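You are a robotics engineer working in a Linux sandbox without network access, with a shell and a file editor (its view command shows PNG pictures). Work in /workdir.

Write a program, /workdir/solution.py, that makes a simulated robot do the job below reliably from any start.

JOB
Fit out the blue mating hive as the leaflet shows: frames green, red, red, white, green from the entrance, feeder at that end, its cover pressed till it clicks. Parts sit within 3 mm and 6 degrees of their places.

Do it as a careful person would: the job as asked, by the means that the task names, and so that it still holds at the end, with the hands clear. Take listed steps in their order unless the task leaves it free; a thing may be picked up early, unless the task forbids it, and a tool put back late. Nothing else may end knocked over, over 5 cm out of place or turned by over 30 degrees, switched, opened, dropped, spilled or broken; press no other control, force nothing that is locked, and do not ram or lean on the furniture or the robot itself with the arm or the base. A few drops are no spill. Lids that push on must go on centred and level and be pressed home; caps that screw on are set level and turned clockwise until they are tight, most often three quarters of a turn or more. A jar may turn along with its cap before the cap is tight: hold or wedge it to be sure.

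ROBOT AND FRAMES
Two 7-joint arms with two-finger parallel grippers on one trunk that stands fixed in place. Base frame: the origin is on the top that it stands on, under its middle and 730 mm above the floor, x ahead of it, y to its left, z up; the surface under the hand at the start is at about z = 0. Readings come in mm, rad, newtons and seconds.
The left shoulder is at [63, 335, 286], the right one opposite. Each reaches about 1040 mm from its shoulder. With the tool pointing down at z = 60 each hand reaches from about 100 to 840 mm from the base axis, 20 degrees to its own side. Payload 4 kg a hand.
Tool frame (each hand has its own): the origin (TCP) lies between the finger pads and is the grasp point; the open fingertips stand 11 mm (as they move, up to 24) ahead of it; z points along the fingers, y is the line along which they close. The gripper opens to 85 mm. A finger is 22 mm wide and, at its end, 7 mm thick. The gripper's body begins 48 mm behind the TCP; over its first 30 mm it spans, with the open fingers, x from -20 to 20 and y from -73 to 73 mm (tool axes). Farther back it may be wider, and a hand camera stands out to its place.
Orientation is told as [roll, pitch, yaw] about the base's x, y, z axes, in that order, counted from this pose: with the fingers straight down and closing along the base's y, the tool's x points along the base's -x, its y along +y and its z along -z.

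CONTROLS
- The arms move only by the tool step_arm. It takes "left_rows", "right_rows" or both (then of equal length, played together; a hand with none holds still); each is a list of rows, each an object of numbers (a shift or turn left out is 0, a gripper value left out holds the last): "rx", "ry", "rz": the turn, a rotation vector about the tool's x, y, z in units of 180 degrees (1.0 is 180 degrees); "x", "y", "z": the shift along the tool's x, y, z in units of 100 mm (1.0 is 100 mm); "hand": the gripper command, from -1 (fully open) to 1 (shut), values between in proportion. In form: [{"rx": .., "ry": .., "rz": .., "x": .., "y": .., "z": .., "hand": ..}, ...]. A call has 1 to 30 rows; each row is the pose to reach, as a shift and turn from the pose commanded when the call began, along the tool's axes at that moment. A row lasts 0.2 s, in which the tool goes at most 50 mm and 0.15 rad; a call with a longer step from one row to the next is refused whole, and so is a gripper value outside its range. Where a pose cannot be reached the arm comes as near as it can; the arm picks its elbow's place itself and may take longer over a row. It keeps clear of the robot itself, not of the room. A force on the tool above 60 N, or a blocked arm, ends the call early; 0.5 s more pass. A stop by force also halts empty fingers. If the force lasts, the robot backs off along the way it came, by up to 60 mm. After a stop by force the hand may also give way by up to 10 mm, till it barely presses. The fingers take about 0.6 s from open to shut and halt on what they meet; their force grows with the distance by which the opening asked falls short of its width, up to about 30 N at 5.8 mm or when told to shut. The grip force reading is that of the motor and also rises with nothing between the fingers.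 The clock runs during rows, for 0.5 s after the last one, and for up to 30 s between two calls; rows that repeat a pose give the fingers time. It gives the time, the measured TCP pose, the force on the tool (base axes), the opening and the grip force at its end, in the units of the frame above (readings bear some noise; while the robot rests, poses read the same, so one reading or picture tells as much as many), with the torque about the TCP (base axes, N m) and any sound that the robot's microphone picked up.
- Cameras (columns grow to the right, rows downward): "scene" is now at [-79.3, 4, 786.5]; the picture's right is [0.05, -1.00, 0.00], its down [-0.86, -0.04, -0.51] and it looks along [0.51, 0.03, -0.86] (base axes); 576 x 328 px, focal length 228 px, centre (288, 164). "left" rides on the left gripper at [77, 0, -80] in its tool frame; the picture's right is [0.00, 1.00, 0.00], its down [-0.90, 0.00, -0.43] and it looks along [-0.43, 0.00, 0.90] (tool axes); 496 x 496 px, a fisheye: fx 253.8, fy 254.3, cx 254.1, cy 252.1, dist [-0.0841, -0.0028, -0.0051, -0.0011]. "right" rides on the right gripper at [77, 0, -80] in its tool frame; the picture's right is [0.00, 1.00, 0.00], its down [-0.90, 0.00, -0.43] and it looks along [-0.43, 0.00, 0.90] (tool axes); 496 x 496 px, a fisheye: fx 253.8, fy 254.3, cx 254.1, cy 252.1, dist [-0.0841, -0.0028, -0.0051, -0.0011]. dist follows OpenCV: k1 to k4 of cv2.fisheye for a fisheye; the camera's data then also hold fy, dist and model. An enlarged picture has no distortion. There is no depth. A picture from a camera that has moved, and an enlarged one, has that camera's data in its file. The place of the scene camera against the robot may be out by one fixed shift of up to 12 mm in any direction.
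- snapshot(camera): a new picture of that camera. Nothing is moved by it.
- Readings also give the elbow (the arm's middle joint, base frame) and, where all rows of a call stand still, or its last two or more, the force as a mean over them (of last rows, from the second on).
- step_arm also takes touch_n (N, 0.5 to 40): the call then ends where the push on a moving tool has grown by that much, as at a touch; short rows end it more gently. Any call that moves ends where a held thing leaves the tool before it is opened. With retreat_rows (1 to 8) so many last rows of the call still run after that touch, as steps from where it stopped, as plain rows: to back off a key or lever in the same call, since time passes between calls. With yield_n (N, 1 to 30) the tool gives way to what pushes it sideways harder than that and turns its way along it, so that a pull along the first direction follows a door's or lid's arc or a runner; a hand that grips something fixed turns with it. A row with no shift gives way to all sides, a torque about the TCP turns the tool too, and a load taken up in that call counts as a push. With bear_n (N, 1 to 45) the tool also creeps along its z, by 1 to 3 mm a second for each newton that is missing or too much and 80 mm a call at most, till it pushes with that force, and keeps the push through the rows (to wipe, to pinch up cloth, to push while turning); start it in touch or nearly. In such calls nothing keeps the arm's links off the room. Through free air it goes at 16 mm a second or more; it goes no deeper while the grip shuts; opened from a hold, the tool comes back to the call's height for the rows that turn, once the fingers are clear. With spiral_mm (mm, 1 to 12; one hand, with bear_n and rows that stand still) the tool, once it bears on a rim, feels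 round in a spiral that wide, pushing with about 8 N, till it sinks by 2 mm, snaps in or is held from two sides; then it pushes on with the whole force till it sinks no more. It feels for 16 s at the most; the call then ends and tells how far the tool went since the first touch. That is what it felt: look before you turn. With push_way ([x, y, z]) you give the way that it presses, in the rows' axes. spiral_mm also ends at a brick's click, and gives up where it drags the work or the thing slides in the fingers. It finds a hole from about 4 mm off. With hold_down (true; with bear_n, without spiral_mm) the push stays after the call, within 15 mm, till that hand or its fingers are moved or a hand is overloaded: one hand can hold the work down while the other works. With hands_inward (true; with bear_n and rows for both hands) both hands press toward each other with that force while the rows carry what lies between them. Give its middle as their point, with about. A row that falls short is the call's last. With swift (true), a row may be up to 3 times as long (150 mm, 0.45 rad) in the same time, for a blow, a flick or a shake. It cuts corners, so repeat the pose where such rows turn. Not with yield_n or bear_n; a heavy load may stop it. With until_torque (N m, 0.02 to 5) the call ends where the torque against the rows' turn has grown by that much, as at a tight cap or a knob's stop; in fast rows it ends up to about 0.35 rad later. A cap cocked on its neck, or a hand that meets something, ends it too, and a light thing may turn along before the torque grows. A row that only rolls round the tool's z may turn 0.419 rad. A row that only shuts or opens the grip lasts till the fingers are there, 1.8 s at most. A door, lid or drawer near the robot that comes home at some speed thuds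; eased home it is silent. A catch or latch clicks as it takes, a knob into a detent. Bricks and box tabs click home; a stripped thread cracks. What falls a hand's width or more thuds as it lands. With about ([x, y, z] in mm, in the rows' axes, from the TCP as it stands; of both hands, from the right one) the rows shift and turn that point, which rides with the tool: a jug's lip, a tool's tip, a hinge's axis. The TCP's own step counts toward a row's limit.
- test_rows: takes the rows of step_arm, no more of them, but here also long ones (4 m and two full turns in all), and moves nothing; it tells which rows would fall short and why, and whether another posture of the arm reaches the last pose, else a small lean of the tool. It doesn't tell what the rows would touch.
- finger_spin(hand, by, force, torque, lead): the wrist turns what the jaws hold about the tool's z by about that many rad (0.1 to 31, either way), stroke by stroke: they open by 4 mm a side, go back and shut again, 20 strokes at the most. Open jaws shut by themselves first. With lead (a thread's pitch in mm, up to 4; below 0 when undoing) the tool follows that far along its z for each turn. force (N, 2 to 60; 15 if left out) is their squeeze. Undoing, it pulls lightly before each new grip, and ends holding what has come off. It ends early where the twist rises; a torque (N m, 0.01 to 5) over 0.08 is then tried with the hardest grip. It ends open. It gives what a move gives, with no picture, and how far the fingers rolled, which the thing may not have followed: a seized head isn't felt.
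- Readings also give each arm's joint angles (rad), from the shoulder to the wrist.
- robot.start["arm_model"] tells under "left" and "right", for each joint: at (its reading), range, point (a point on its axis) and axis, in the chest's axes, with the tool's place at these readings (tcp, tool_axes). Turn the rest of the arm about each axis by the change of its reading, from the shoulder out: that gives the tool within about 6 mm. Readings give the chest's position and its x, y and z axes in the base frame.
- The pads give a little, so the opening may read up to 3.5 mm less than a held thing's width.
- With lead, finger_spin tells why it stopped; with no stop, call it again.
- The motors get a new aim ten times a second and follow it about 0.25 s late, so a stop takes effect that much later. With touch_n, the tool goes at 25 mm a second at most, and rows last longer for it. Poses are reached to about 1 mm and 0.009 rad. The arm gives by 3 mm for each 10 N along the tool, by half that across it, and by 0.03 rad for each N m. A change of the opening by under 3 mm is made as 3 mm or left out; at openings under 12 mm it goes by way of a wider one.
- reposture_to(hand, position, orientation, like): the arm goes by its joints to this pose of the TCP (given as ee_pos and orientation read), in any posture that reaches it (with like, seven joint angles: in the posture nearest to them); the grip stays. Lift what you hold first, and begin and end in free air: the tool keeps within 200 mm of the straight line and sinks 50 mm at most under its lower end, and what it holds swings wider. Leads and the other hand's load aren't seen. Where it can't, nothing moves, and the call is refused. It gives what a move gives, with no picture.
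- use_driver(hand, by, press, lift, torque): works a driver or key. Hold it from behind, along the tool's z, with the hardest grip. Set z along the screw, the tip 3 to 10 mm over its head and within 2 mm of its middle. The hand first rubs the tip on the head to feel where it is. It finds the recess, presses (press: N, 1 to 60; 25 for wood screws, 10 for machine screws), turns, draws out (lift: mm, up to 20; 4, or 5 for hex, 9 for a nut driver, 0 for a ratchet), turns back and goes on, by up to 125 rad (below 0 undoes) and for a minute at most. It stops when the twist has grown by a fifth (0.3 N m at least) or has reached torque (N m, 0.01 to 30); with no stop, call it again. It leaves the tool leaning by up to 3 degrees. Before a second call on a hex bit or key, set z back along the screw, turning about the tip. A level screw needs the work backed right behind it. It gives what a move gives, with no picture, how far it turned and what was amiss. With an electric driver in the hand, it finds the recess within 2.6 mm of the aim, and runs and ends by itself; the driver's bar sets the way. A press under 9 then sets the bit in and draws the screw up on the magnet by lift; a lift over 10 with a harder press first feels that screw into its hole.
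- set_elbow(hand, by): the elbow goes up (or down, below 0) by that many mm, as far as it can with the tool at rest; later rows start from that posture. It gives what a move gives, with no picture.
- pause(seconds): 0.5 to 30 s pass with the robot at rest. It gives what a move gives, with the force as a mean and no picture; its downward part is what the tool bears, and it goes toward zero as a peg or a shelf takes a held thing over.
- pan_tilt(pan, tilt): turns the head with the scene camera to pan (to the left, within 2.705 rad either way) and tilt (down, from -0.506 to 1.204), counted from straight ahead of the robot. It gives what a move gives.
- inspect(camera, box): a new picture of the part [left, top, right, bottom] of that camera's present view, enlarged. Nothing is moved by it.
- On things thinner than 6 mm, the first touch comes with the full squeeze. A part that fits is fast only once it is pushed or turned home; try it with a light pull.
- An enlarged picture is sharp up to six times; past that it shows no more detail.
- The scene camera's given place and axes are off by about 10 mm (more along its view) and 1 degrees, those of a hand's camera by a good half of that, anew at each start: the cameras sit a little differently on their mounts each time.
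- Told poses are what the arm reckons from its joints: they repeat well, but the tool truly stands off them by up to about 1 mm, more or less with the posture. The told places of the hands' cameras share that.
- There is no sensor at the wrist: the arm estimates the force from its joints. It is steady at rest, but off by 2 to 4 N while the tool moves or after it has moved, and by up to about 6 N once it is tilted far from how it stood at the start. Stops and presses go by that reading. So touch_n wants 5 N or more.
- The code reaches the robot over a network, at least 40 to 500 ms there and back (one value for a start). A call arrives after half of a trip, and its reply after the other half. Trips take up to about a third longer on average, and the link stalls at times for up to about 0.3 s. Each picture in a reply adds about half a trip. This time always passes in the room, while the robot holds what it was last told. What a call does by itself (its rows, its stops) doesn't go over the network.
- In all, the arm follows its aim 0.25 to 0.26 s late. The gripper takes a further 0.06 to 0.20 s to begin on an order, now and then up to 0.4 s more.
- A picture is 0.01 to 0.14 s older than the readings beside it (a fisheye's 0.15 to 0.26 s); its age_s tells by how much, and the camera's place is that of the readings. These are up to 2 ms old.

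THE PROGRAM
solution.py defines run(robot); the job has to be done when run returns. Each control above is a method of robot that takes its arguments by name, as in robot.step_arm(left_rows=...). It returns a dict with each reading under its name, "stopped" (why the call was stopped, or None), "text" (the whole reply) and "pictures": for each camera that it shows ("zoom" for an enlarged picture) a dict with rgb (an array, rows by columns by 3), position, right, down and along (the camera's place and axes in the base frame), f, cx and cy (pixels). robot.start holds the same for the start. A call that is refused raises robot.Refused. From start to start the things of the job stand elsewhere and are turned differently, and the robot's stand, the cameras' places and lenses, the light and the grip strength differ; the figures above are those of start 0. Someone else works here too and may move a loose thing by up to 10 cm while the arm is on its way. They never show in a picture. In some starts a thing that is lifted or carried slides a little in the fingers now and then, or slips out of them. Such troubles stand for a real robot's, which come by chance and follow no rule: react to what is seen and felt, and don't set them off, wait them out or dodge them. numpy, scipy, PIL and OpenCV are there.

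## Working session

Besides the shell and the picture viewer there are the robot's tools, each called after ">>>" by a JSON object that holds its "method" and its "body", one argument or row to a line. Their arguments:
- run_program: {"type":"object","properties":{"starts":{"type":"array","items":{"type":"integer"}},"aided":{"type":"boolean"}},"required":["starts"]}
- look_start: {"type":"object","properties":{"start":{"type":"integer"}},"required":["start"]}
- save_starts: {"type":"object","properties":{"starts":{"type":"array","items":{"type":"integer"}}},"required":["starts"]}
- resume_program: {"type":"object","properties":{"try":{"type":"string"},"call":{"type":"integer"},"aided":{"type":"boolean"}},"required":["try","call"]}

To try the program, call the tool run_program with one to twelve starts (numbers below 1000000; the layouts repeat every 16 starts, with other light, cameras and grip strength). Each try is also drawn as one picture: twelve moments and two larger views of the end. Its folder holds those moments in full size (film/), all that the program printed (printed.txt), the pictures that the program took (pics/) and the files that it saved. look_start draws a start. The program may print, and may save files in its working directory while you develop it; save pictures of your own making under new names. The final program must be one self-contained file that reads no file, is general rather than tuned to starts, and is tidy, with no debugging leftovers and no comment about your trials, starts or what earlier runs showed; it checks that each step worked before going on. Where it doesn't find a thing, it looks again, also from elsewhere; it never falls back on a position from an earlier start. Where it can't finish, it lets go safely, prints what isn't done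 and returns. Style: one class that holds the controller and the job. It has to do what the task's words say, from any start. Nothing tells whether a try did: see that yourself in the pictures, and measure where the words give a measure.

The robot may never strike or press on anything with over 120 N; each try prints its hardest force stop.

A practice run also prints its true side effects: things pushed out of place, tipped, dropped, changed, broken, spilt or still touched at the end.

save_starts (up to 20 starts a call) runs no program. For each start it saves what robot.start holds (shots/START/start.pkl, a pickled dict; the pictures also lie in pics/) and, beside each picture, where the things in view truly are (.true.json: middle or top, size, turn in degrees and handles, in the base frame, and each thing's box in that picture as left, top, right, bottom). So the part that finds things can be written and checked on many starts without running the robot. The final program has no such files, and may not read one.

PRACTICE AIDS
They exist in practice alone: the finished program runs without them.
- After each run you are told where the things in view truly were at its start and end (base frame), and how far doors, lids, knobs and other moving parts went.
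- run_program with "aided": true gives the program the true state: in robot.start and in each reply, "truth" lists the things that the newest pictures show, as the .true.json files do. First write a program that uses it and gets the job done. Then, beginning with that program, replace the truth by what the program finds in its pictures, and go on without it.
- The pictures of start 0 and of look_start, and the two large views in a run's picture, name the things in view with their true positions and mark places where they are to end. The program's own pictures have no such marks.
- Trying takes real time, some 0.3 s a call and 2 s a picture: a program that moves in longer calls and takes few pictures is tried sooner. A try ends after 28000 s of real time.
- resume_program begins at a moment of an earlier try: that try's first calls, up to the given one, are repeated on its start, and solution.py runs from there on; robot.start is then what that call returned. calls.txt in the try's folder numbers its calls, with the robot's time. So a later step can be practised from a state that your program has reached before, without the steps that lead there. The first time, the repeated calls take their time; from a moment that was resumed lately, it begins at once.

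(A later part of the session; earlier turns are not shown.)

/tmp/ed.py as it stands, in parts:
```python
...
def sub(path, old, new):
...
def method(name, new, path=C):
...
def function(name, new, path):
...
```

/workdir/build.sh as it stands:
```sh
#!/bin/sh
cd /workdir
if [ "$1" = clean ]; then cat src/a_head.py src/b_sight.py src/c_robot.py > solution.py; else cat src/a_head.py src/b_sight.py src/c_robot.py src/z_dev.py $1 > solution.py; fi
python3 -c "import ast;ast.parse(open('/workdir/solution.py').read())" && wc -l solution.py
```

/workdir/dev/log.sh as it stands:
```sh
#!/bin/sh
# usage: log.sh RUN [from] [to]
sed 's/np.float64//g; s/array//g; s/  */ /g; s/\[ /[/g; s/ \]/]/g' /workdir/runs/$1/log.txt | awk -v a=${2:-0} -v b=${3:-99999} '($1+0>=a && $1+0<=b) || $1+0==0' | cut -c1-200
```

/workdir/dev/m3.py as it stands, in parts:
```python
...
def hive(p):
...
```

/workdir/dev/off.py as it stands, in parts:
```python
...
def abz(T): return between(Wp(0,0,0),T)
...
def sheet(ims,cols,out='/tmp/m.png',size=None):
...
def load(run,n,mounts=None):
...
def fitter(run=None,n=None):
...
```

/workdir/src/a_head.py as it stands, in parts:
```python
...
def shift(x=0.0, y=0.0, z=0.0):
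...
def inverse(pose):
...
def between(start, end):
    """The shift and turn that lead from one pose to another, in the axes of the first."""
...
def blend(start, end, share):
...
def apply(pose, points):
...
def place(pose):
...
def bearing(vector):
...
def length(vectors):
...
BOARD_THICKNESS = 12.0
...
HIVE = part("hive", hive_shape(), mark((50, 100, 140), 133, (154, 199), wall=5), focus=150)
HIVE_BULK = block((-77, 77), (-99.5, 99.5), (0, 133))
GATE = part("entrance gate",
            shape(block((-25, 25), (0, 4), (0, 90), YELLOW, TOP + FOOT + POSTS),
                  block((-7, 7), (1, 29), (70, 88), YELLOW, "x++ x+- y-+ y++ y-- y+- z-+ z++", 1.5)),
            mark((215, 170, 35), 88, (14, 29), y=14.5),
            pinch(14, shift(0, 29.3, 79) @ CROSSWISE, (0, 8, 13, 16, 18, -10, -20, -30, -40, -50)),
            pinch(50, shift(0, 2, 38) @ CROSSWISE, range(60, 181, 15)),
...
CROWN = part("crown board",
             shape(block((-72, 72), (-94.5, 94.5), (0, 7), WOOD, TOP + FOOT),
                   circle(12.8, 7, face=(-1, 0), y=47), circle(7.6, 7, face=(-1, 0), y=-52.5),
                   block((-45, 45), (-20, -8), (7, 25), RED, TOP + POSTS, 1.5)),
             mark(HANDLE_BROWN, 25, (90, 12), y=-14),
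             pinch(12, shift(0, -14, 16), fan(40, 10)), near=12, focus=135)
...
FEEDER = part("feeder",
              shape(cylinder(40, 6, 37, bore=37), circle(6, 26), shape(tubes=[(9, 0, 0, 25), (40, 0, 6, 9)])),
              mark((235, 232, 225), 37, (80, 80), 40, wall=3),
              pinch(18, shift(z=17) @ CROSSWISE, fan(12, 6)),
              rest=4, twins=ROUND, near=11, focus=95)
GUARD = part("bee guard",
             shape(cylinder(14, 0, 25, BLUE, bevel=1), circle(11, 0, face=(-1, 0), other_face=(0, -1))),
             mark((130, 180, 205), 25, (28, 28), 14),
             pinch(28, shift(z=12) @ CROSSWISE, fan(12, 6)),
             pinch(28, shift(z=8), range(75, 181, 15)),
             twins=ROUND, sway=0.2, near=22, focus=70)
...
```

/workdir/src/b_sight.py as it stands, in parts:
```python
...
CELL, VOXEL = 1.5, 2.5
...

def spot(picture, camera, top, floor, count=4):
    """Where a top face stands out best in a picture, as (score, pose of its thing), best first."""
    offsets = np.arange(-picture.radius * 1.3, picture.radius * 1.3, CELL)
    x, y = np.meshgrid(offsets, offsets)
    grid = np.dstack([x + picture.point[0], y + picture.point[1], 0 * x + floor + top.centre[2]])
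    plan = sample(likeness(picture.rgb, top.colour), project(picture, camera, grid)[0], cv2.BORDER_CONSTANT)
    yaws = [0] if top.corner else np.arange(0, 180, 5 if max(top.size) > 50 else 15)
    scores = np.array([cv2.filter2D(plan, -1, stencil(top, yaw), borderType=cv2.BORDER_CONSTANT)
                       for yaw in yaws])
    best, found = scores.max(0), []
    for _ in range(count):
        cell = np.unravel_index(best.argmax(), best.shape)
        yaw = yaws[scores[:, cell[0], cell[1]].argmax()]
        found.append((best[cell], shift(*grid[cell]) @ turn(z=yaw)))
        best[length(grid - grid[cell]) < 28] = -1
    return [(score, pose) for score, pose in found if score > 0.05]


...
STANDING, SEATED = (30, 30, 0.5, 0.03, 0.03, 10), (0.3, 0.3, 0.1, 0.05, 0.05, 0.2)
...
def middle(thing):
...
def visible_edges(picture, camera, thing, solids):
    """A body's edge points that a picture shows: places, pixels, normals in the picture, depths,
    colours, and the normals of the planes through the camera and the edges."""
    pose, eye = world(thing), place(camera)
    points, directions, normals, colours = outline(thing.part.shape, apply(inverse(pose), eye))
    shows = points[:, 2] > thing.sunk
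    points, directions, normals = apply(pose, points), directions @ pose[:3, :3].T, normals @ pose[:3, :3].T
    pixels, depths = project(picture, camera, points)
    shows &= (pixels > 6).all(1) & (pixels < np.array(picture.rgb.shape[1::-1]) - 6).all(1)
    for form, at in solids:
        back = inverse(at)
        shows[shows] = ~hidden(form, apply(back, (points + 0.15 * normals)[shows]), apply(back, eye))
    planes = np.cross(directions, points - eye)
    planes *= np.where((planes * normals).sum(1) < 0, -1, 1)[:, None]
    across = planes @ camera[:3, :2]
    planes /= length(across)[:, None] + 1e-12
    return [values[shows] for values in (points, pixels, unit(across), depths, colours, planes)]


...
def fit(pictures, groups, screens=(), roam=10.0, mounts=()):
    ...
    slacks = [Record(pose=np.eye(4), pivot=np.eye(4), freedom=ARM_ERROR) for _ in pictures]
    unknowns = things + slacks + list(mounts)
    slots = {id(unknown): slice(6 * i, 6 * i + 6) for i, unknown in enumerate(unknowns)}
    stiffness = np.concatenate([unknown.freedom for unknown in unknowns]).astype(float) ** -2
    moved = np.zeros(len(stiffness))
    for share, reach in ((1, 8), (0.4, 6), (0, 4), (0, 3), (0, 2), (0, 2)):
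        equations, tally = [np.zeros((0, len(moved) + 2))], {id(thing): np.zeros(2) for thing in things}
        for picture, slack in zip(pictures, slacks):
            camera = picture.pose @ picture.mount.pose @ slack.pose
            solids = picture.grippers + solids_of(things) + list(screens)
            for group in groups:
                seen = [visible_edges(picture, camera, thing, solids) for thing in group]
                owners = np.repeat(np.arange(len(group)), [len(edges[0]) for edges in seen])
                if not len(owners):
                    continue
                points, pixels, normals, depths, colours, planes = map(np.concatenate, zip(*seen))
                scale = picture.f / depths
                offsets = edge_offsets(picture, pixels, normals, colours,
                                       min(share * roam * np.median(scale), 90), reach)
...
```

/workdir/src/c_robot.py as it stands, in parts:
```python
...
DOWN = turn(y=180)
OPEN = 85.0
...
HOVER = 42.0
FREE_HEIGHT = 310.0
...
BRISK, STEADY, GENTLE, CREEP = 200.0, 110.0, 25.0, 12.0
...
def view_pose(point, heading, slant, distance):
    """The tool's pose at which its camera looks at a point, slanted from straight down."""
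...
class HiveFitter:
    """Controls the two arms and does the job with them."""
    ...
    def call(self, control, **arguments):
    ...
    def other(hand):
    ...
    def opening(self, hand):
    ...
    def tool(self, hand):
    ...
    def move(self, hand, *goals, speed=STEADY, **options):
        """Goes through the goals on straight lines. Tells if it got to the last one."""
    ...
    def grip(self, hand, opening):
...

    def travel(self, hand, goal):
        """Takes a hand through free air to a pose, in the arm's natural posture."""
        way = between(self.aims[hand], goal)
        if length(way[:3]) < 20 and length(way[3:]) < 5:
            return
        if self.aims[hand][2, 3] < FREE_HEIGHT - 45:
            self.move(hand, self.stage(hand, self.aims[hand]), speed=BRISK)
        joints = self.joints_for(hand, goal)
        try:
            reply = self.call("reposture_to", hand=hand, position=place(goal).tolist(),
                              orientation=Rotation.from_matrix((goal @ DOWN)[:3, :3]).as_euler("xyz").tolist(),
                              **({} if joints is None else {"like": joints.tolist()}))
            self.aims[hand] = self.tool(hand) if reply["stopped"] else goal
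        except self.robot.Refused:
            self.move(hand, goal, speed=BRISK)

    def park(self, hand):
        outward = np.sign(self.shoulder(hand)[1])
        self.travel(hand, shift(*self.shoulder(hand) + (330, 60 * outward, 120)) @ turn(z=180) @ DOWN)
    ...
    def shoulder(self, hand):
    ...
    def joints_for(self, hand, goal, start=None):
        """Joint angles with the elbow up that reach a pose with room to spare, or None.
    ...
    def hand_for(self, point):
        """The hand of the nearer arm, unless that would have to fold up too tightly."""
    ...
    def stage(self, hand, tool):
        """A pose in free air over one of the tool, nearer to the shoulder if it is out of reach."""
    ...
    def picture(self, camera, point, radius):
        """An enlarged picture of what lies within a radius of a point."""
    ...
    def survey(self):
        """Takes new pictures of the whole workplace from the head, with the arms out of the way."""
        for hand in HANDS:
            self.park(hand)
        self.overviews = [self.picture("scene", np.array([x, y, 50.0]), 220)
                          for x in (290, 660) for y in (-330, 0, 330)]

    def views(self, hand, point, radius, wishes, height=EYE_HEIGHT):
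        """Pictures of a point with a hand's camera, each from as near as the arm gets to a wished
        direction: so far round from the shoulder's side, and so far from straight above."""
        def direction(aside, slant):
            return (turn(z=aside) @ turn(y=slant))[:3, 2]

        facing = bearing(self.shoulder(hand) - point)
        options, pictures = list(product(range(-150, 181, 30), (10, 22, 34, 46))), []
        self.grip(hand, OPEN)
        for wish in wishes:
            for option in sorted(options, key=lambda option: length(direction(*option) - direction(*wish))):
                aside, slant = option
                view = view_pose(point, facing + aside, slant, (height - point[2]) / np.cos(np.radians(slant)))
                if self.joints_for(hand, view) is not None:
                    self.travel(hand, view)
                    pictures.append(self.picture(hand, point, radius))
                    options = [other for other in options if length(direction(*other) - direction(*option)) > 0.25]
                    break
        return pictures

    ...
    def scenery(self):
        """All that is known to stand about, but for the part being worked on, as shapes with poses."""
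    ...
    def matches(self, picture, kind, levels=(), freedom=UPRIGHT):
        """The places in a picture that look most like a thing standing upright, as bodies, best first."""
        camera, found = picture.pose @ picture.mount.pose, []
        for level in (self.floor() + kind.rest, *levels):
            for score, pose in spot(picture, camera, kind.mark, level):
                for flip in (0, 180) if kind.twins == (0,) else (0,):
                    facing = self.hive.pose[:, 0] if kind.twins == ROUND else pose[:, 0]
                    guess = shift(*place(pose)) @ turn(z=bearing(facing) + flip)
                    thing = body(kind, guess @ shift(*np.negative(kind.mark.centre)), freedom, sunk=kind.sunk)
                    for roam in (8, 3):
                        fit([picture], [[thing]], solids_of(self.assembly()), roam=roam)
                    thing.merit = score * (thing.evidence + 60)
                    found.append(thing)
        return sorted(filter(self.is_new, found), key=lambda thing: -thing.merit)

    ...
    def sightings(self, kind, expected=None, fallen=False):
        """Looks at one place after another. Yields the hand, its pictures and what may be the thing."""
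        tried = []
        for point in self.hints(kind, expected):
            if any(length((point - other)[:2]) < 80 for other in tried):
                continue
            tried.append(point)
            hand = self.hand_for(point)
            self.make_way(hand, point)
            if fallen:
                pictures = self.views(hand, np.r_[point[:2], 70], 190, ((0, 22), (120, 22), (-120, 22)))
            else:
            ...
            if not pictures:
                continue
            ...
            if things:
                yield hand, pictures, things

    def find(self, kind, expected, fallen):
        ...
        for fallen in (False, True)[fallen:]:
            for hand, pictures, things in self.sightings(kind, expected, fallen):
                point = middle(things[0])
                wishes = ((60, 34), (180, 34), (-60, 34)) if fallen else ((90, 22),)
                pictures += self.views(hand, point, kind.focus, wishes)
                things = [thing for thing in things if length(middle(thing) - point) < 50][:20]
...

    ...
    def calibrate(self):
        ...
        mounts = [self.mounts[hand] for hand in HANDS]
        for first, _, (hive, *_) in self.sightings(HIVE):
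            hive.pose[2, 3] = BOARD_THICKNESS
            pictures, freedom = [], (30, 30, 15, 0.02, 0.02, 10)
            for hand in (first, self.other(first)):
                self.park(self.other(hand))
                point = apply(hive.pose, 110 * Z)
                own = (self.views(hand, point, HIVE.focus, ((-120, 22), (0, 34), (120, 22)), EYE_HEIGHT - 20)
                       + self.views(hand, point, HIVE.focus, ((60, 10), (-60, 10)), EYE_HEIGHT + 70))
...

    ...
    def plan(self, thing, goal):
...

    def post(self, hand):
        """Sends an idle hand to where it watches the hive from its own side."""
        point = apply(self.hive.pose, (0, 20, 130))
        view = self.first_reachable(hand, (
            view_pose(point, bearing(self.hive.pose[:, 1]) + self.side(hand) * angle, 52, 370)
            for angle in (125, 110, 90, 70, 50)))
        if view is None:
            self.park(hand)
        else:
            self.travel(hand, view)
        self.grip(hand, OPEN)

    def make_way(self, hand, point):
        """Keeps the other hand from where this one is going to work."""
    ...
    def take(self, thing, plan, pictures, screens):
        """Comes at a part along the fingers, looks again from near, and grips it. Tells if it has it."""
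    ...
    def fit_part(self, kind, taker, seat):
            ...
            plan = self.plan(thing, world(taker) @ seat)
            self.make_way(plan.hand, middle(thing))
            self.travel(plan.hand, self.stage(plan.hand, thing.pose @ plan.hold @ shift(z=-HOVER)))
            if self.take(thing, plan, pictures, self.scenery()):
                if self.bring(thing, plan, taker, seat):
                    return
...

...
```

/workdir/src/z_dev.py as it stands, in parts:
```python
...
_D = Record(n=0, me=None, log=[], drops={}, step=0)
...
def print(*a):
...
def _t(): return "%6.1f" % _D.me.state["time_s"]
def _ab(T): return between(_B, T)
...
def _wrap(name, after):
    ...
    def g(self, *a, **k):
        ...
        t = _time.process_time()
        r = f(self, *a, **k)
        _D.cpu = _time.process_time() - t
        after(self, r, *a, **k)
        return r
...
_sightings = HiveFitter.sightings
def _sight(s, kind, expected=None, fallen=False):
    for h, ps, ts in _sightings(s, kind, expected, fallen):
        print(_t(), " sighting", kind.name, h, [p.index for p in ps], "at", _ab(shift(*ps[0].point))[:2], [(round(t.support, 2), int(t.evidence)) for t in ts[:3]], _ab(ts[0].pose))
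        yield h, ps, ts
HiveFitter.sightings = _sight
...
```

```bash
cd /workdir && dev/log.sh 015_start32 640 790; dev/log.sh 015_start24 990 1160
```

```text
 642.3 views right [394.65 -89.54 54.71] [356] 
 642.3 FOUND feeder #356 [354, 356] sup 0.99 ev 349 [394.81 -89.63 17.24 0. 0. -0.15] cpu 2
 642.3 plan right pinch 0 tool yaw -135 slant 0.0 up [394.81 -89.63 181.33] over [29.36 7.69 181.33 -0.02 -0.02 -0.28] cpu 1
 661.5 take #364 True 0.97 [395.07 -89.58 17.09 0.02 0. -0.15] 18.1 34.6
 670.4 watch #371 True sup 0.86 0.92 hive [30. -39.91 12.5 -0.23] rel [-0.83 48.13 168.31 0.81 0.9 0.13] slide [-0.22 -0.28 0.54 0.77 0.75 -0.05]
 675.8 watch #377 True sup 0.87 0.95 hive [29.76 -39.93 12.47 -0.16] rel [-0.16 47.73 136.98 -0.03 -0.25 0.17] slide [0.04 0.05 -0.06 -0.24 -0.03 -0.1]
 680.4 #380 step_arm {} stopped in row 7 (right hand): TOUCH []
 680.4 feel left 5.2 [-0.3, 0.2, -0.3]
 680.4 insert #380 True [-0.28 48.41 126.28 0.14 -0.08 0.28]
 686.4 watch #387 True sup 0.83 0.87 hive [29.81 -39.87 12.59 -0.14] rel [-0.31 48.17 126.5 0.38 0.35 0.28] slide 
 686.4 CONFIRM #387 feeder True
 691.2 views right [97.93 -79.55 37.59] [390] 
 692.8 views right [8.84 -24.4 37.59] [392] 
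 692.8 sighting bee guard right [392] at [8.84 -24.4] [((0.9), 40)] [-111.71 116.48 8.6 -0. 0. -0.14]
 696.2 #393 step_arm {} stopped in row 13 (right hand): the arm was blocked (hand on the other arm) []
 696.2 MOVE SHORT right [136.55 -41.05 15.76 8.69 -3.09 -29.9] [0.508, 0.555, -0.37, 1.063, 0.113, 1.396, 1.075] [2.8, -2.7, 1.1]
 696.2 TRAVEL right [136.55 -41.05 15.76 8.69 -3.09 -29.9] [0.508, 0.555, -0.37, 1.063, 0.113, 1.396, 1.075]
 696.2 views right [-111.71 116.48 33.6] [394] 
 696.2 TRAVEL left [-18. -1.1 9.6 4.93 7.94 1.56] [0.211, 0.051, 0.115, 1.915, -0.667, 1.012, -1.571]
 700.1 views right [181.73 -78.49 37.59] [396] 
 709.8 views left [5.66 70. 37.59] [399] 
 709.8 sighting bee guard left [399] at [5.66 70.] [((0.84), 48)] [-111.64 115.84 10.84 0. 0. -0.14]
 714.9 views left [-111.64 115.84 35.84] [401] 
 714.9 FOUND bee guard #401 [399, 401] sup 0.88 ev 106 [-110.57 115.37 13.05 0. 0.01 -0.14] cpu 2
 714.9 plan left pinch 0 tool yaw -135 slant 0.0 up [-110.57 115.37 191.52] over [29.68 8.13 191.52 -0.06 -0.08 0.14] cpu 1
 729.9 take #406 False 0.09 [-110.57 115.37 13.05 0. 0.01 -0.14] 42.4 0.1
 737.4 views left [-110.57 115.36 38.05] [410] 
 737.4 sighting bee guard left [410] at [-110.57 115.36] [((0.84), 48), ((0.83), 15)] [-107.91 54.53 15.74 -0. -0. -0.14]
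 742.8 views left [-107.91 54.54 40.74] [412] 
 742.8 FOUND bee guard #412 [410, 412] sup 0.86 ev 102 [-107.89 54.47 15.24 -0. -0. -0.14] cpu 0
 742.8 plan left pinch 0 tool yaw -105 slant 0.0 up [-107.89 54.47 191.52] over [29.68 8.13 191.52 -0.06 -0.08 0.14] cpu 1
 761.7 take #420 True 0.88 [-107.88 54.06 13.22 -0.01 -0. -0.14] 27.9 34.1
 768.6 watch #427 True sup 0.74 0.86 hive [29.85 -40.12 12.87 -0.16] rel [0.72 47.86 178.45 -0.03 0.06 0.01] slide [-0.74 0.47 0.32 0.02 -0.05 0.01]
 773.6 watch #433 True sup 0.72 0.90 hive [29.82 -40.17 12.75 -0.14] rel [0.15 48.09 156.66 -0.12 0.02 -0.01] slide [-0.06 0.02 -0.1 0.01 -0.09 0.]
 779.4 #436 step_arm {} stopped in row 12 (left hand): TOUCH []
 779.4 feel left 5.2 [-1.3, 0.8, -0.8]
 779.4 insert #436 True [0.7 48.21 134.96 -0.04 -0.12 -0.01]
 784.9 watch #443 True sup 0.71 0.91 hive [29.62 -39.95 12.61 -0.2] rel [0.62 48.02 135.24 0. 0.04 -0.01] slide 
 784.9 CONFIRM #443 bee guard True
The hive is fitted out.
cpu 84.575722198 calls 519
1006.2 take #443 True 0.94 [-205.83 114.84 11.48 -0.01 -0. 0.21] 24.0 32.9
1010.0 #445 step_arm {} stopped in row 7 (left hand): the held thing left the tool ['heard: thud']
1010.0 MOVE SHORT left [0.07 -0.02 -14.7 0.11 0. 0.] [0.414, 0.239, 0.014, 1.922, -0.003, 0.979, -1.19] [-1.1, 0.4, 1.1]
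1013.3 insert #446 False [-1.02 46.56 181.93 0.19 0.21 0.]
1042.3 views left [-205.64 114.56 70.] [450, 452, 454] 
1042.3 sighting feeder cover left [450, 452, 454] at [-205.64 114.56] [((0.94), 394), ((0.94), 393), ((0.94), 390)] [-207.61 113.92 11.28 -0.33 -0.06 0.21]
1079.2 views left [-207.61 113.95 17.28] [456, 458, 460] 
1079.2 FOUND feeder cover #460 [450, 452, 454, 456, 458, 460] fallen sup 0.93 ev 770 [-207.51 113.91 11.32 -0.01 0. 0.21] cpu 15
1079.2 plan left pinch 0 tool yaw -135 slant 0.0 up [-207.51 113.91 193.48] over [28.84 6.45 193.48 -0.18 -0.07 0.5] cpu 0
1106.3 take #468 True 0.93 [-207.44 114.03 11.53 -0.02 0.01 0.21] 24.0 32.3
1115.9 watch #475 True sup 0.80 0.94 hive [29.73 -40.76 11.59 0.17] rel [-0.66 46.83 182.17 0.03 -0.14 0.38] slide [-0.07 0.15 -0.07 0.04 -0.14 -0.]
1123.0 watch #481 True sup 0.84 0.94 hive [29.89 -40.82 11.7 0.2] rel [-0.48 46.59 169.88 -0.04 -0.15 0.36] slide [-0.13 0.11 -0.03 -0. -0.07 -0.]
1129.5 #484 step_arm {} stopped in row 6 (left hand): TOUCH []
1129.5 feel left 5.7 [-1.5, 0.2, 0.7]
1129.5 insert #484 True [-0.34 46.54 162.28 -0.04 -0.03 0.36]
1133.3 #485 step_arm {'bear_n': 30} ['heard: snap']
1136.3 #486 step_arm {'bear_n': 4} []
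1143.9 watch #493 True sup 0.79 0.92 hive [30.21 -40.86 11.63 0.18] rel [1.53 46.4 161.24 -0.2 -0. 0.47] slide 
1143.9 CONFIRM #493 feeder cover True
1156.6 views right [-365.85 -41.18 115.59] [496] 
1156.6 sighting roof right [496] at [-365.85 -41.18] [((0.95), 132), ((0.52), 5)] [-364.27 -40.49 11.69 0.03 -0.01 -179.79]
The hive is fitted out.
cpu 115.058180686 calls 531
```

```bash
cd /workdir && cat > dev/t.py <<'EOF'
exec(open('/workdir/dev/off.py').read())
for run,n in (('015_start32',40),('015_start24',38)):
    s=fitter(run,n)
    ov=[load(run,i,s.mounts) for i in range(5,11)]
    s.stock=[]
    for k in (GUARD,FEEDER,GATE):
        ms=[(t,p) for p in ov for t in s.matches(p,k,(),STANDING)]
        ms.sort(key=lambda x:-x[0].merit)
        print(k.name)
        for t,p in ms[:7]: print('  ',p.index,'%.1f %.2f %d'%(t.merit,t.support,t.evidence),abz(t.pose)[:3])
    if '32' in run: sheet([Image.fromarray(p.rgb) for p in ov],3)
EOF
python3 dev/t.py
```

```text
Traceback (most recent call last):
  File "/workdir/dev/t.py", line 3, in <module>
    s=fitter(run,n)
  File "<string>", line 49, in fitter
FileNotFoundError: [Errno 2] No such file or directory: '/workdir/runs/015_start32/w040.pkl'
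```

View /tmp/m.png

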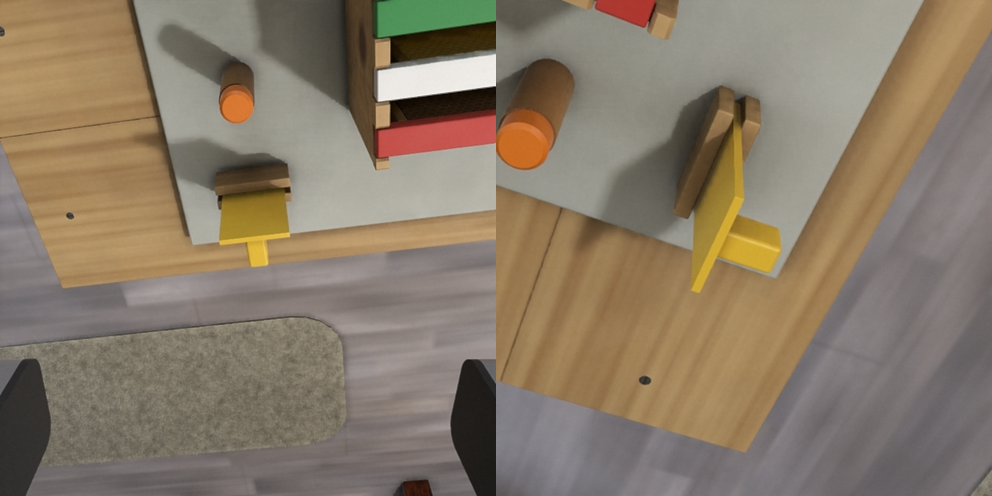

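```bash
cd /workdir && ls runs/015_start32/w*.pkl | head -2 && cat >> dev/off.py <<'EOF'
def ws(run): return sorted(int(p[-7:-4]) for p in glob.glob(f'/workdir/runs/{run}/w[0-9]*.pkl'))
EOF
sed -i "s/for run,n in .*/for run in ('015_start32','015_start24'):/; s/s=fitter(run,n)/s=fitter(run,ws(run)[0])/" dev/t.py && python3 dev/t.py
```

```text
runs/015_start32/w038.pkl
runs/015_start32/w075.pkl
bee guard
   5 39.6 0.61 5 [ 96.73 -82.    12.63]
   5 31.8 0.45 9 [ 141.79 -110.7    12.61]
   5 31.4 0.00 0 [  5.36 -24.33  12.6 ]
   9 29.6 0.30 6 [182.39 -76.11  12.61]
   8 29.5 0.30 6 [182.37 -75.98  12.61]
   9 29.2 0.30 6 [182.47 -35.62  12.61]
   9 28.7 0.20 4 [182.49   5.19  12.61]
feeder
   8 56.6 0.76 105 [393.14 -89.79  16.73]
   10 18.3 0.63 38 [183.38 424.11  16.58]
   9 5.4 0.38 -18 [346.1   12.65  16.61]
   9 2.3 0.32 -44 [321.48  12.63  16.61]
   5 1.7 0.32 -51 [ -67.71 -139.45   16.61]
   9 1.1 0.34 -53 [339.44  62.52  16.58]
   8 -0.4 0.34 -63 [346.58  12.61  16.6 ]
entrance gate
   9 27.3 0.35 -6 [249.75 -39.63  12.61]
   8 25.9 0.49 -2 [396.69 119.15  12.64]
   8 25.9 0.47 -2 [389.16 116.36  12.6 ]
   8 18.3 0.38 -24 [181.24 -42.21  12.64]
   9 18.2 0.35 -24 [235.14 -43.08  12.59]
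   9 18.1 0.36 -26 [181.27 -42.2   12.66]
   8 18.0 0.38 -23 [214.69 -42.81  12.6 ]
bee guard
   7 41.7 0.95 36 [-110.41  114.03   11.51]
   6 32.4 0.45 9 [ 133.78 -113.04   11.62]
   5 30.5 0.00 0 [  1.51 -41.54  11.62]
   5 28.1 0.00 0 [155.21 -77.43  11.62]
   6 27.8 0.50 1 [ 98.35 -59.32  11.61]
   8 27.5 0.30 6 [178.73   4.75  11.62]
   9 27.4 0.30 6 [178.76   6.77  11.62]
feeder
   8 75.1 0.77 111 [395.26 -89.69  15.72]
   10 6.5 0.35 -10 [-92.86  99.24  15.62]
   10 6.4 0.26 -17 [-74.35  99.45  15.62]
   6 6.1 0.37 -18 [-410.54  -11.84   15.62]
   8 1.3 0.36 -52 [237.24  13.7   15.61]
   9 1.2 0.29 -52 [355.26  13.85  15.64]
   6 1.1 0.26 -56 [-391.41   25.27   15.62]
entrance gate
   9 27.8 0.51 1 [393.37 124.43  11.65]
   8 21.1 0.36 -26 [181.56 -41.63  11.64]
   8 20.9 0.45 -11 [398.38 120.3   11.65]
   8 19.7 0.38 -24 [230.97 -41.94  11.63]
   8 18.8 0.41 -16 [381.96 109.46  11.63]
   8 16.7 0.36 -33 [220.62 -42.89  11.61]
   9 16.0 0.36 -33 [220.18 -42.23  11.67]
```

View /tmp/m.png

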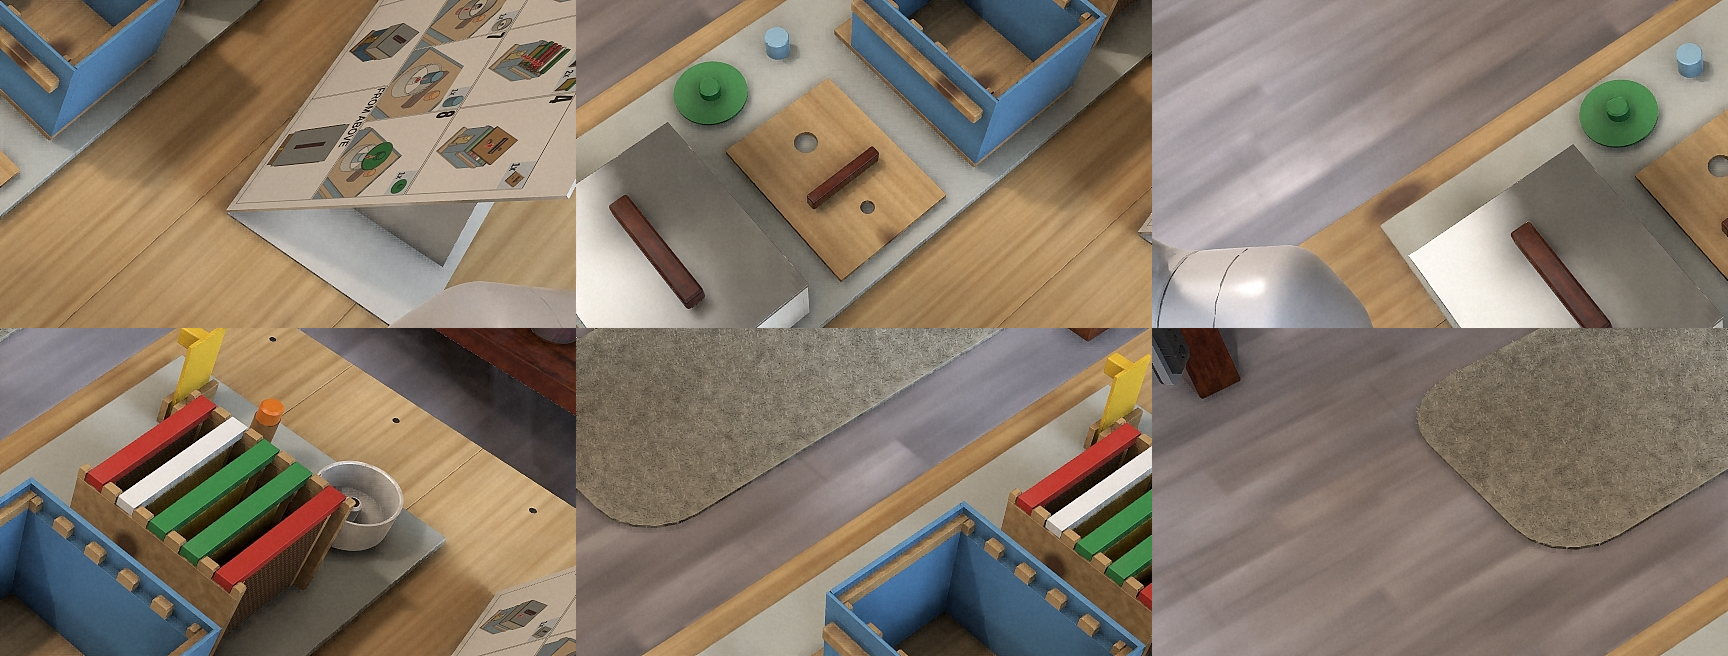

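```bash
cd /workdir && cat > /tmp/e1.py <<'EOF'
exec(open('/tmp/ed.py').read())
function('hidden','''
def hidden(solids, points, eye):
    """Which points are hidden from the eye by any of the shapes, each given with its pose."""
    result = np.zeros(len(points), bool)
    for form, pose in solids:
        start = apply(inverse(pose), points)
        way = apply(inverse(pose), eye) - start
        way = np.where(abs(way) < 1e-9, 1e-9, way)
        for low, high in form.boxes:
            ends = (low - start) / way, (high - start) / way
            result |= np.maximum(np.minimum(*ends).max(1), 0) < np.minimum(np.maximum(*ends).min(1), 1)
        for radius, bore, foot, top in form.tubes:
            ends = [(z - start[:, 2]) / way[:, 2] for z in (foot + 0.3, top - 0.3)]
            enter, leave = np.maximum(np.minimum(*ends), 0), np.minimum(np.maximum(*ends), 1)
            nearest = -(start * way)[:, :2].sum(1) / (way * way)[:, :2].sum(1)
            inner, first, last = (length((start + way * share[:, None])[:, :2])
                                  for share in (np.clip(nearest, enter, leave), enter, leave))
            result |= (enter < leave) & (inner < radius - 0.3) & (np.maximum(first, last) > bore + 0.1)
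    return result
''',A)
sub(B,"""    for form, at in solids:
        back = inverse(at)
        shows[shows] = ~hidden(form, apply(back, (points + 0.15 * normals)[shows]), apply(back, eye))
""","""    shows[shows] = ~hidden(solids, (points + 0.15 * normals)[shows], eye)
""")
sub(B,"def spot(picture, camera, top, floor, count=4):","def spot(picture, top, floor, screens, count=4):")
sub(B,"""    offsets = np.arange(-picture.radius * 1.3, picture.radius * 1.3, CELL)
""","""    camera = picture.pose @ picture.mount.pose
    offsets = np.arange(-picture.radius * 1.3, picture.radius * 1.3, CELL)
""")
sub(B,"""    yaws = [0] if top.corner""","""    plan[hidden(screens, grid.reshape(-1, 3), place(camera)).reshape(plan.shape)] = 0
    yaws = [0] if top.corner""")
sub(C,"""        camera, found = picture.pose @ picture.mount.pose, []
""","""        screens, found = [] if self.hive is None else [(HIVE_BULK, self.hive.pose)], []
""")
sub(C,"spot(picture, camera, kind.mark, level)","spot(picture, kind.mark, level, screens)")
sub(C,"""np.array([x, y, 50.0]), 220)
                          for x in (290, 660)""","""np.array([x, y, 50.0]), 245)
                          for x in (280, 690)""")
method('travel','''
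    def travel(self, hand, goal):
        """Takes a hand through free air to a pose, in the arm's natural posture. Tells if it is there."""
        way = between(self.aims[hand], goal)
        if length(way[:3]) < 20 and length(way[3:]) < 5:
            return True
        joints = self.joints_for(hand, goal)
        if self.aims[hand][2, 3] < FREE_HEIGHT - 45:
            self.move(hand, self.stage(hand, self.aims[hand]), speed=BRISK)
        try:
            reply = self.call("reposture_to", hand=hand, position=place(goal).tolist(),
                              orientation=Rotation.from_matrix((goal @ DOWN)[:3, :3]).as_euler("xyz").tolist(),
                              **({} if joints is None else {"like": joints.tolist()}))
        except self.robot.Refused:
            return False
        self.aims[hand] = self.tool(hand) if reply["stopped"] else goal
        return not reply["stopped"]
''')
sub(C,"""                if self.joints_for(hand, view) is not None:
                    self.travel(hand, view)
""","""                if self.joints_for(hand, view) is not None and self.travel(hand, view):
""")
sub(C,"""        self.grip(hand, OPEN)
        for wish in wishes:""","""        self.park(self.other(hand))
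        self.grip(hand, OPEN)
        for wish in wishes:""")
sub(C,"""            hand = self.hand_for(point)
            self.make_way(hand, point)
""","""            hand = self.hand_for(point)
""")
sub(C,"""                self.park(self.other(hand))
                point = apply(hive.pose, 110 * Z)
""","""                point = apply(hive.pose, 110 * Z)
""")
sub(C,"""                yield hand, pictures, things
""","""                yield pictures, things
""")
sub(C,'Yields the hand, its pictures and what may be the thing.','Yields the pictures and what may be the thing.')
sub(C,"for hand, pictures, things in self.sightings(kind, expected, fallen):","for pictures, things in self.sightings(kind, expected, fallen):")
sub(C,"pictures += self.views(hand, point, kind.focus, wishes)","pictures += self.views(self.hand_for(point), point, kind.focus, wishes)")
sub(C,"""        for first, _, (hive, *_) in self.sightings(HIVE):
            hive.pose[2, 3] = BOARD_THICKNESS
            pictures, freedom = [], (30, 30, 15, 0.02, 0.02, 10)
""","""        for _, (hive, *_) in self.sightings(HIVE):
            hive.pose[2, 3] = BOARD_THICKNESS
            first, pictures, freedom = self.hand_for(middle(hive)), [], (30, 30, 15, 0.02, 0.02, 10)
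""")
method('side','')
method('make_way','')
method('post','''
    def post(self, hand):
        """Sends an idle hand to where it watches the hive from its own side."""
        side = np.sign((self.shoulder(hand) - self.shoulder(self.other(hand))) @ self.hive.pose[:3, 0])
        for angle in (125, 110, 90, 70, 50):
            view = view_pose(apply(self.hive.pose, (0, 20, 130)), bearing(self.hive.pose[:, 1]) + side * angle, 52, 370)
            if self.joints_for(hand, view) is not None and self.travel(hand, view):
                break
        self.grip(hand, OPEN)
''')
sub(C,"""            self.make_way(plan.hand, middle(thing))
            self.travel(plan.hand, self.stage(plan.hand, thing.pose @ plan.hold @ shift(z=-HOVER)))
            if self.take(thing, plan, pictures, self.scenery()):
""","""            self.park(self.other(plan.hand))
            if not self.travel(plan.hand, self.stage(plan.hand, thing.pose @ plan.hold @ shift(z=-HOVER))):
                self.missed.append(thing.pose @ plan.hold)
            elif self.take(thing, plan, pictures, self.scenery()):
""")
sub(D,"""    for h, ps, ts in _sightings(s, kind, expected, fallen):
        print(_t(), " sighting", kind.name, h, """,
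"""    for ps, ts in _sightings(s, kind, expected, fallen):
        print(_t(), " sighting", kind.name, ps[0].camera, """)
sub(D,"yield h, ps, ts","yield ps, ts")
sub(D,"""        r = f(self, *a, **k)
""","""        try: r = f(self, *a, **k)
        except self.robot.Refused as e:
            if name == "call": print(_t(), "NOTE refused", a, k.get("hand"), np.array(k.get("position", 0)), str(e)[:300])
            raise
""")
EOF
python3 /tmp/e1.py && ./build.sh && python3 dev/t.py | head -24; grep -n "make_way\|self.side\|def first_reachable\|first_reachable" src/c_robot.py
```

```text
1472 solution.py
bee guard
   7 19.4 0.43 -10 [-120.75  100.01   12.58]
   6 17.1 0.39 -16 [-120.88  100.62   12.6 ]
   9 14.0 0.60 4 [434.74  85.08  12.61]
   8 11.9 0.45 -7 [251.83  46.54  12.63]
   5 11.7 0.29 -9 [-46.67 -91.81  12.61]
   5 11.4 0.50 0 [ 276.29 -329.28   12.62]
   5 10.6 0.37 -10 [-123.26 -157.41   12.59]
feeder
   8 56.6 0.76 105 [393.14 -89.79  16.73]
   10 18.3 0.63 38 [183.38 424.11  16.58]
   9 5.4 0.38 -18 [346.1   12.65  16.61]
   9 2.3 0.32 -44 [321.48  12.63  16.61]
   5 1.7 0.32 -51 [ -67.71 -139.45   16.61]
   9 1.1 0.34 -53 [339.44  62.52  16.58]
   8 -0.4 0.34 -63 [346.58  12.61  16.6 ]
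entrance gate
   9 27.3 0.35 -6 [249.75 -39.63  12.61]
   8 25.9 0.49 -2 [396.69 119.15  12.64]
   8 25.9 0.47 -2 [389.16 116.36  12.6 ]
   8 18.3 0.38 -24 [181.24 -42.21  12.64]
   9 18.2 0.35 -24 [235.14 -43.08  12.59]
   9 18.1 0.36 -26 [181.27 -42.2   12.66]
   8 18.0 0.38 -23 [214.69 -42.81  12.6 ]
223:    def first_reachable(self, hand, goals):
238:        nearer = self.first_reachable(hand, (shift(*pull * inward) @ high for pull in (0, 40, 80, 120)))
```

```bash
cd /workdir && for d in runs/011_start* runs/012_start*; do f=$d/log.txt; [ -f $f ] || f=$d/printed.txt; grep -B4 "left the tool" $f | grep -E "pick #|left the tool|recognise" | sed 's/  */ /g' | cut -c1-110; done; python3 - <<'EOF'
import pickle
print([[round(float(x)) for x in pickle.load(open(f'/workdir/shots/{i}/start.pkl','rb'))['left_ee_pos']] for i in range(16)])
EOF
```

```text
 465.0 recognise queen cage p268 at [394.57 18.38] (np.float64(0.98), array([395.6 , 18.77, 12.06, 0. , 0. , 1
 480.2 pick #277 True 0.96 [395.79 19.5 14.36 -0. 0. 15.43] 21.7 34.8
 484.0 #279 step_arm {} stopped in row 10 (right hand): the held thing left the tool ['heard: thud']
 536.9 recognise feeder p315 at [378.66 -85.21] (np.float64(0.97), array([395.87, -91.14, 16.22, -0. , 0. , 6.
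 551.8 pick #324 True 0.94 [395.58 -90.5 16.18 0. 0. 6.49] 17.9 34.6
 554.1 #326 step_arm {} stopped in row 3 (right hand): the held thing left the tool ['heard: thud']
 220.3 recognise entrance gate p86 at [335.88 9.19] (np.float64(0.93), array([395.26, 104.41, 10.03, -0.01, -0
 233.2 pick #95 True 0.91 [395.11 104.18 10.11 -0.01 -0. -0.46] 13.9 35.6
 236.4 #97 step_arm {} stopped in row 10 (right hand): the held thing left the tool ['heard: thud']
 159.9 recognise entrance gate p60 at [162.38 -65.45] None
 164.0 recognise entrance gate p62 at [343.08 87.83] (np.float64(0.94), array([395.07, 105.26, 10.68, -0.01, -
 177.2 #71 step_arm {} stopped in row 6 (right hand): the held thing left the tool ['heard: thud']
 525.1 recognise feeder p317 at [ 379.56 -102.34] (np.float64(0.98), array([395.85, -89.11, 17.55, -0. , 0. , 
 536.9 #325 step_arm {} stopped in row 4 (right hand): the held thing left the tool []
 535.5 recognise bee guard p347 at [-110.94 115.21] (np.float64(0.89), array([-109.32, 115.22, 12.48, -0. , 0.
 550.2 pick #356 True 0.88 [-109.64 115.85 12.43 -0. 0.01 4.72] 28.1 34.7
 552.3 #358 step_arm {} stopped in row 4 (left hand): the held thing left the tool ['heard: thud']
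 404.4 recognise crown board p267 at [-163.91 -82.06] (np.float64(1.0), array([-166.33, -49.08, 11.83, 0.01, 0
 416.9 #276 step_arm {} stopped in row 6 (left hand): the held thing left the tool ['heard: thud']
[[369, 75, 379], [366, 86, 386], [538, 77, 328], [453, 81, 313], [452, 80, 298], [537, 83, 328], [367, 87, 382], [367, 84, 353], [357, 118, 395], [452, 83, 358], [369, 74, 392], [370, 69, 389], [536, 88, 317], [441, 132, 332], [538, 74, 301], [362, 104, 399]]
```

```bash
cd /workdir && cat > dev/x_drop.py <<'EOF'

# practice harness: lets each part fall once, somewhere on its way
_SALT = 1
_ONLY = [0, 1, 6, 7, 8, 9, 10, 11]
_DROP = [0, 1, 6, 7, 8, 9, 10, 11]
_move0, _bring0, _fit_part0 = HiveFitter.move, HiveFitter.bring, HiveFitter.fit_part
_D.left = None
def _move1(s, h, *goals, **k):
    if _D.left is not None and len(goals) == 1:
        d = length(place(goals[0]) - place(s.aims[h]))
        if d > _D.left:
            share, _D.left = _D.left / d, None
            _move0(s, h, blend(s.aims[h], goals[0], share), **k)
            print(_t(), "DROP at", _ab(s.tool(h) @ _D.thing.grip)[:3])
            keep = s.last_held
            s.grip(h, s.opening(h) + 10); s.call("pause", seconds=1); s.grip(h, 0)
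            s.last_held = keep
            return False
        _D.left -= d
    return _move0(s, h, *goals, **k)
def _bring1(s, thing, plan, *a):
    if _D.armed:
        _D.armed = False; _D.thing = thing
        total = length(place(plan.up) - place(thing.pose)), length(place(plan.over) - place(plan.up))
        _D.left = _D.rng.uniform(45, total[0] + (0.25 if _D.rng.random() < .7 else 0.9) * total[1])
    return _bring0(s, thing, plan, *a)
def _fit_part1(s, kind, taker, seat):
    i = _D.step; _D.step += 1
    if i == 0: _D.rng = np.random.default_rng([_SALT] + [int(abs(v)) for v in s.robot.start["left_ee_pos"]])
    if i not in _ONLY: return
    _D.armed = i in _DROP
    try: _fit_part0(s, kind, taker, seat)
    except RuntimeError as e:
        print(_t(), "NOTE FAILED", e)
        if kind in (CROWN, FEEDER): raise
HiveFitter.move, HiveFitter.bring, HiveFitter.fit_part = _move1, _bring1, _fit_part1
EOF
./build.sh dev/x_drop.py
```

```text
1508 solution.py
```

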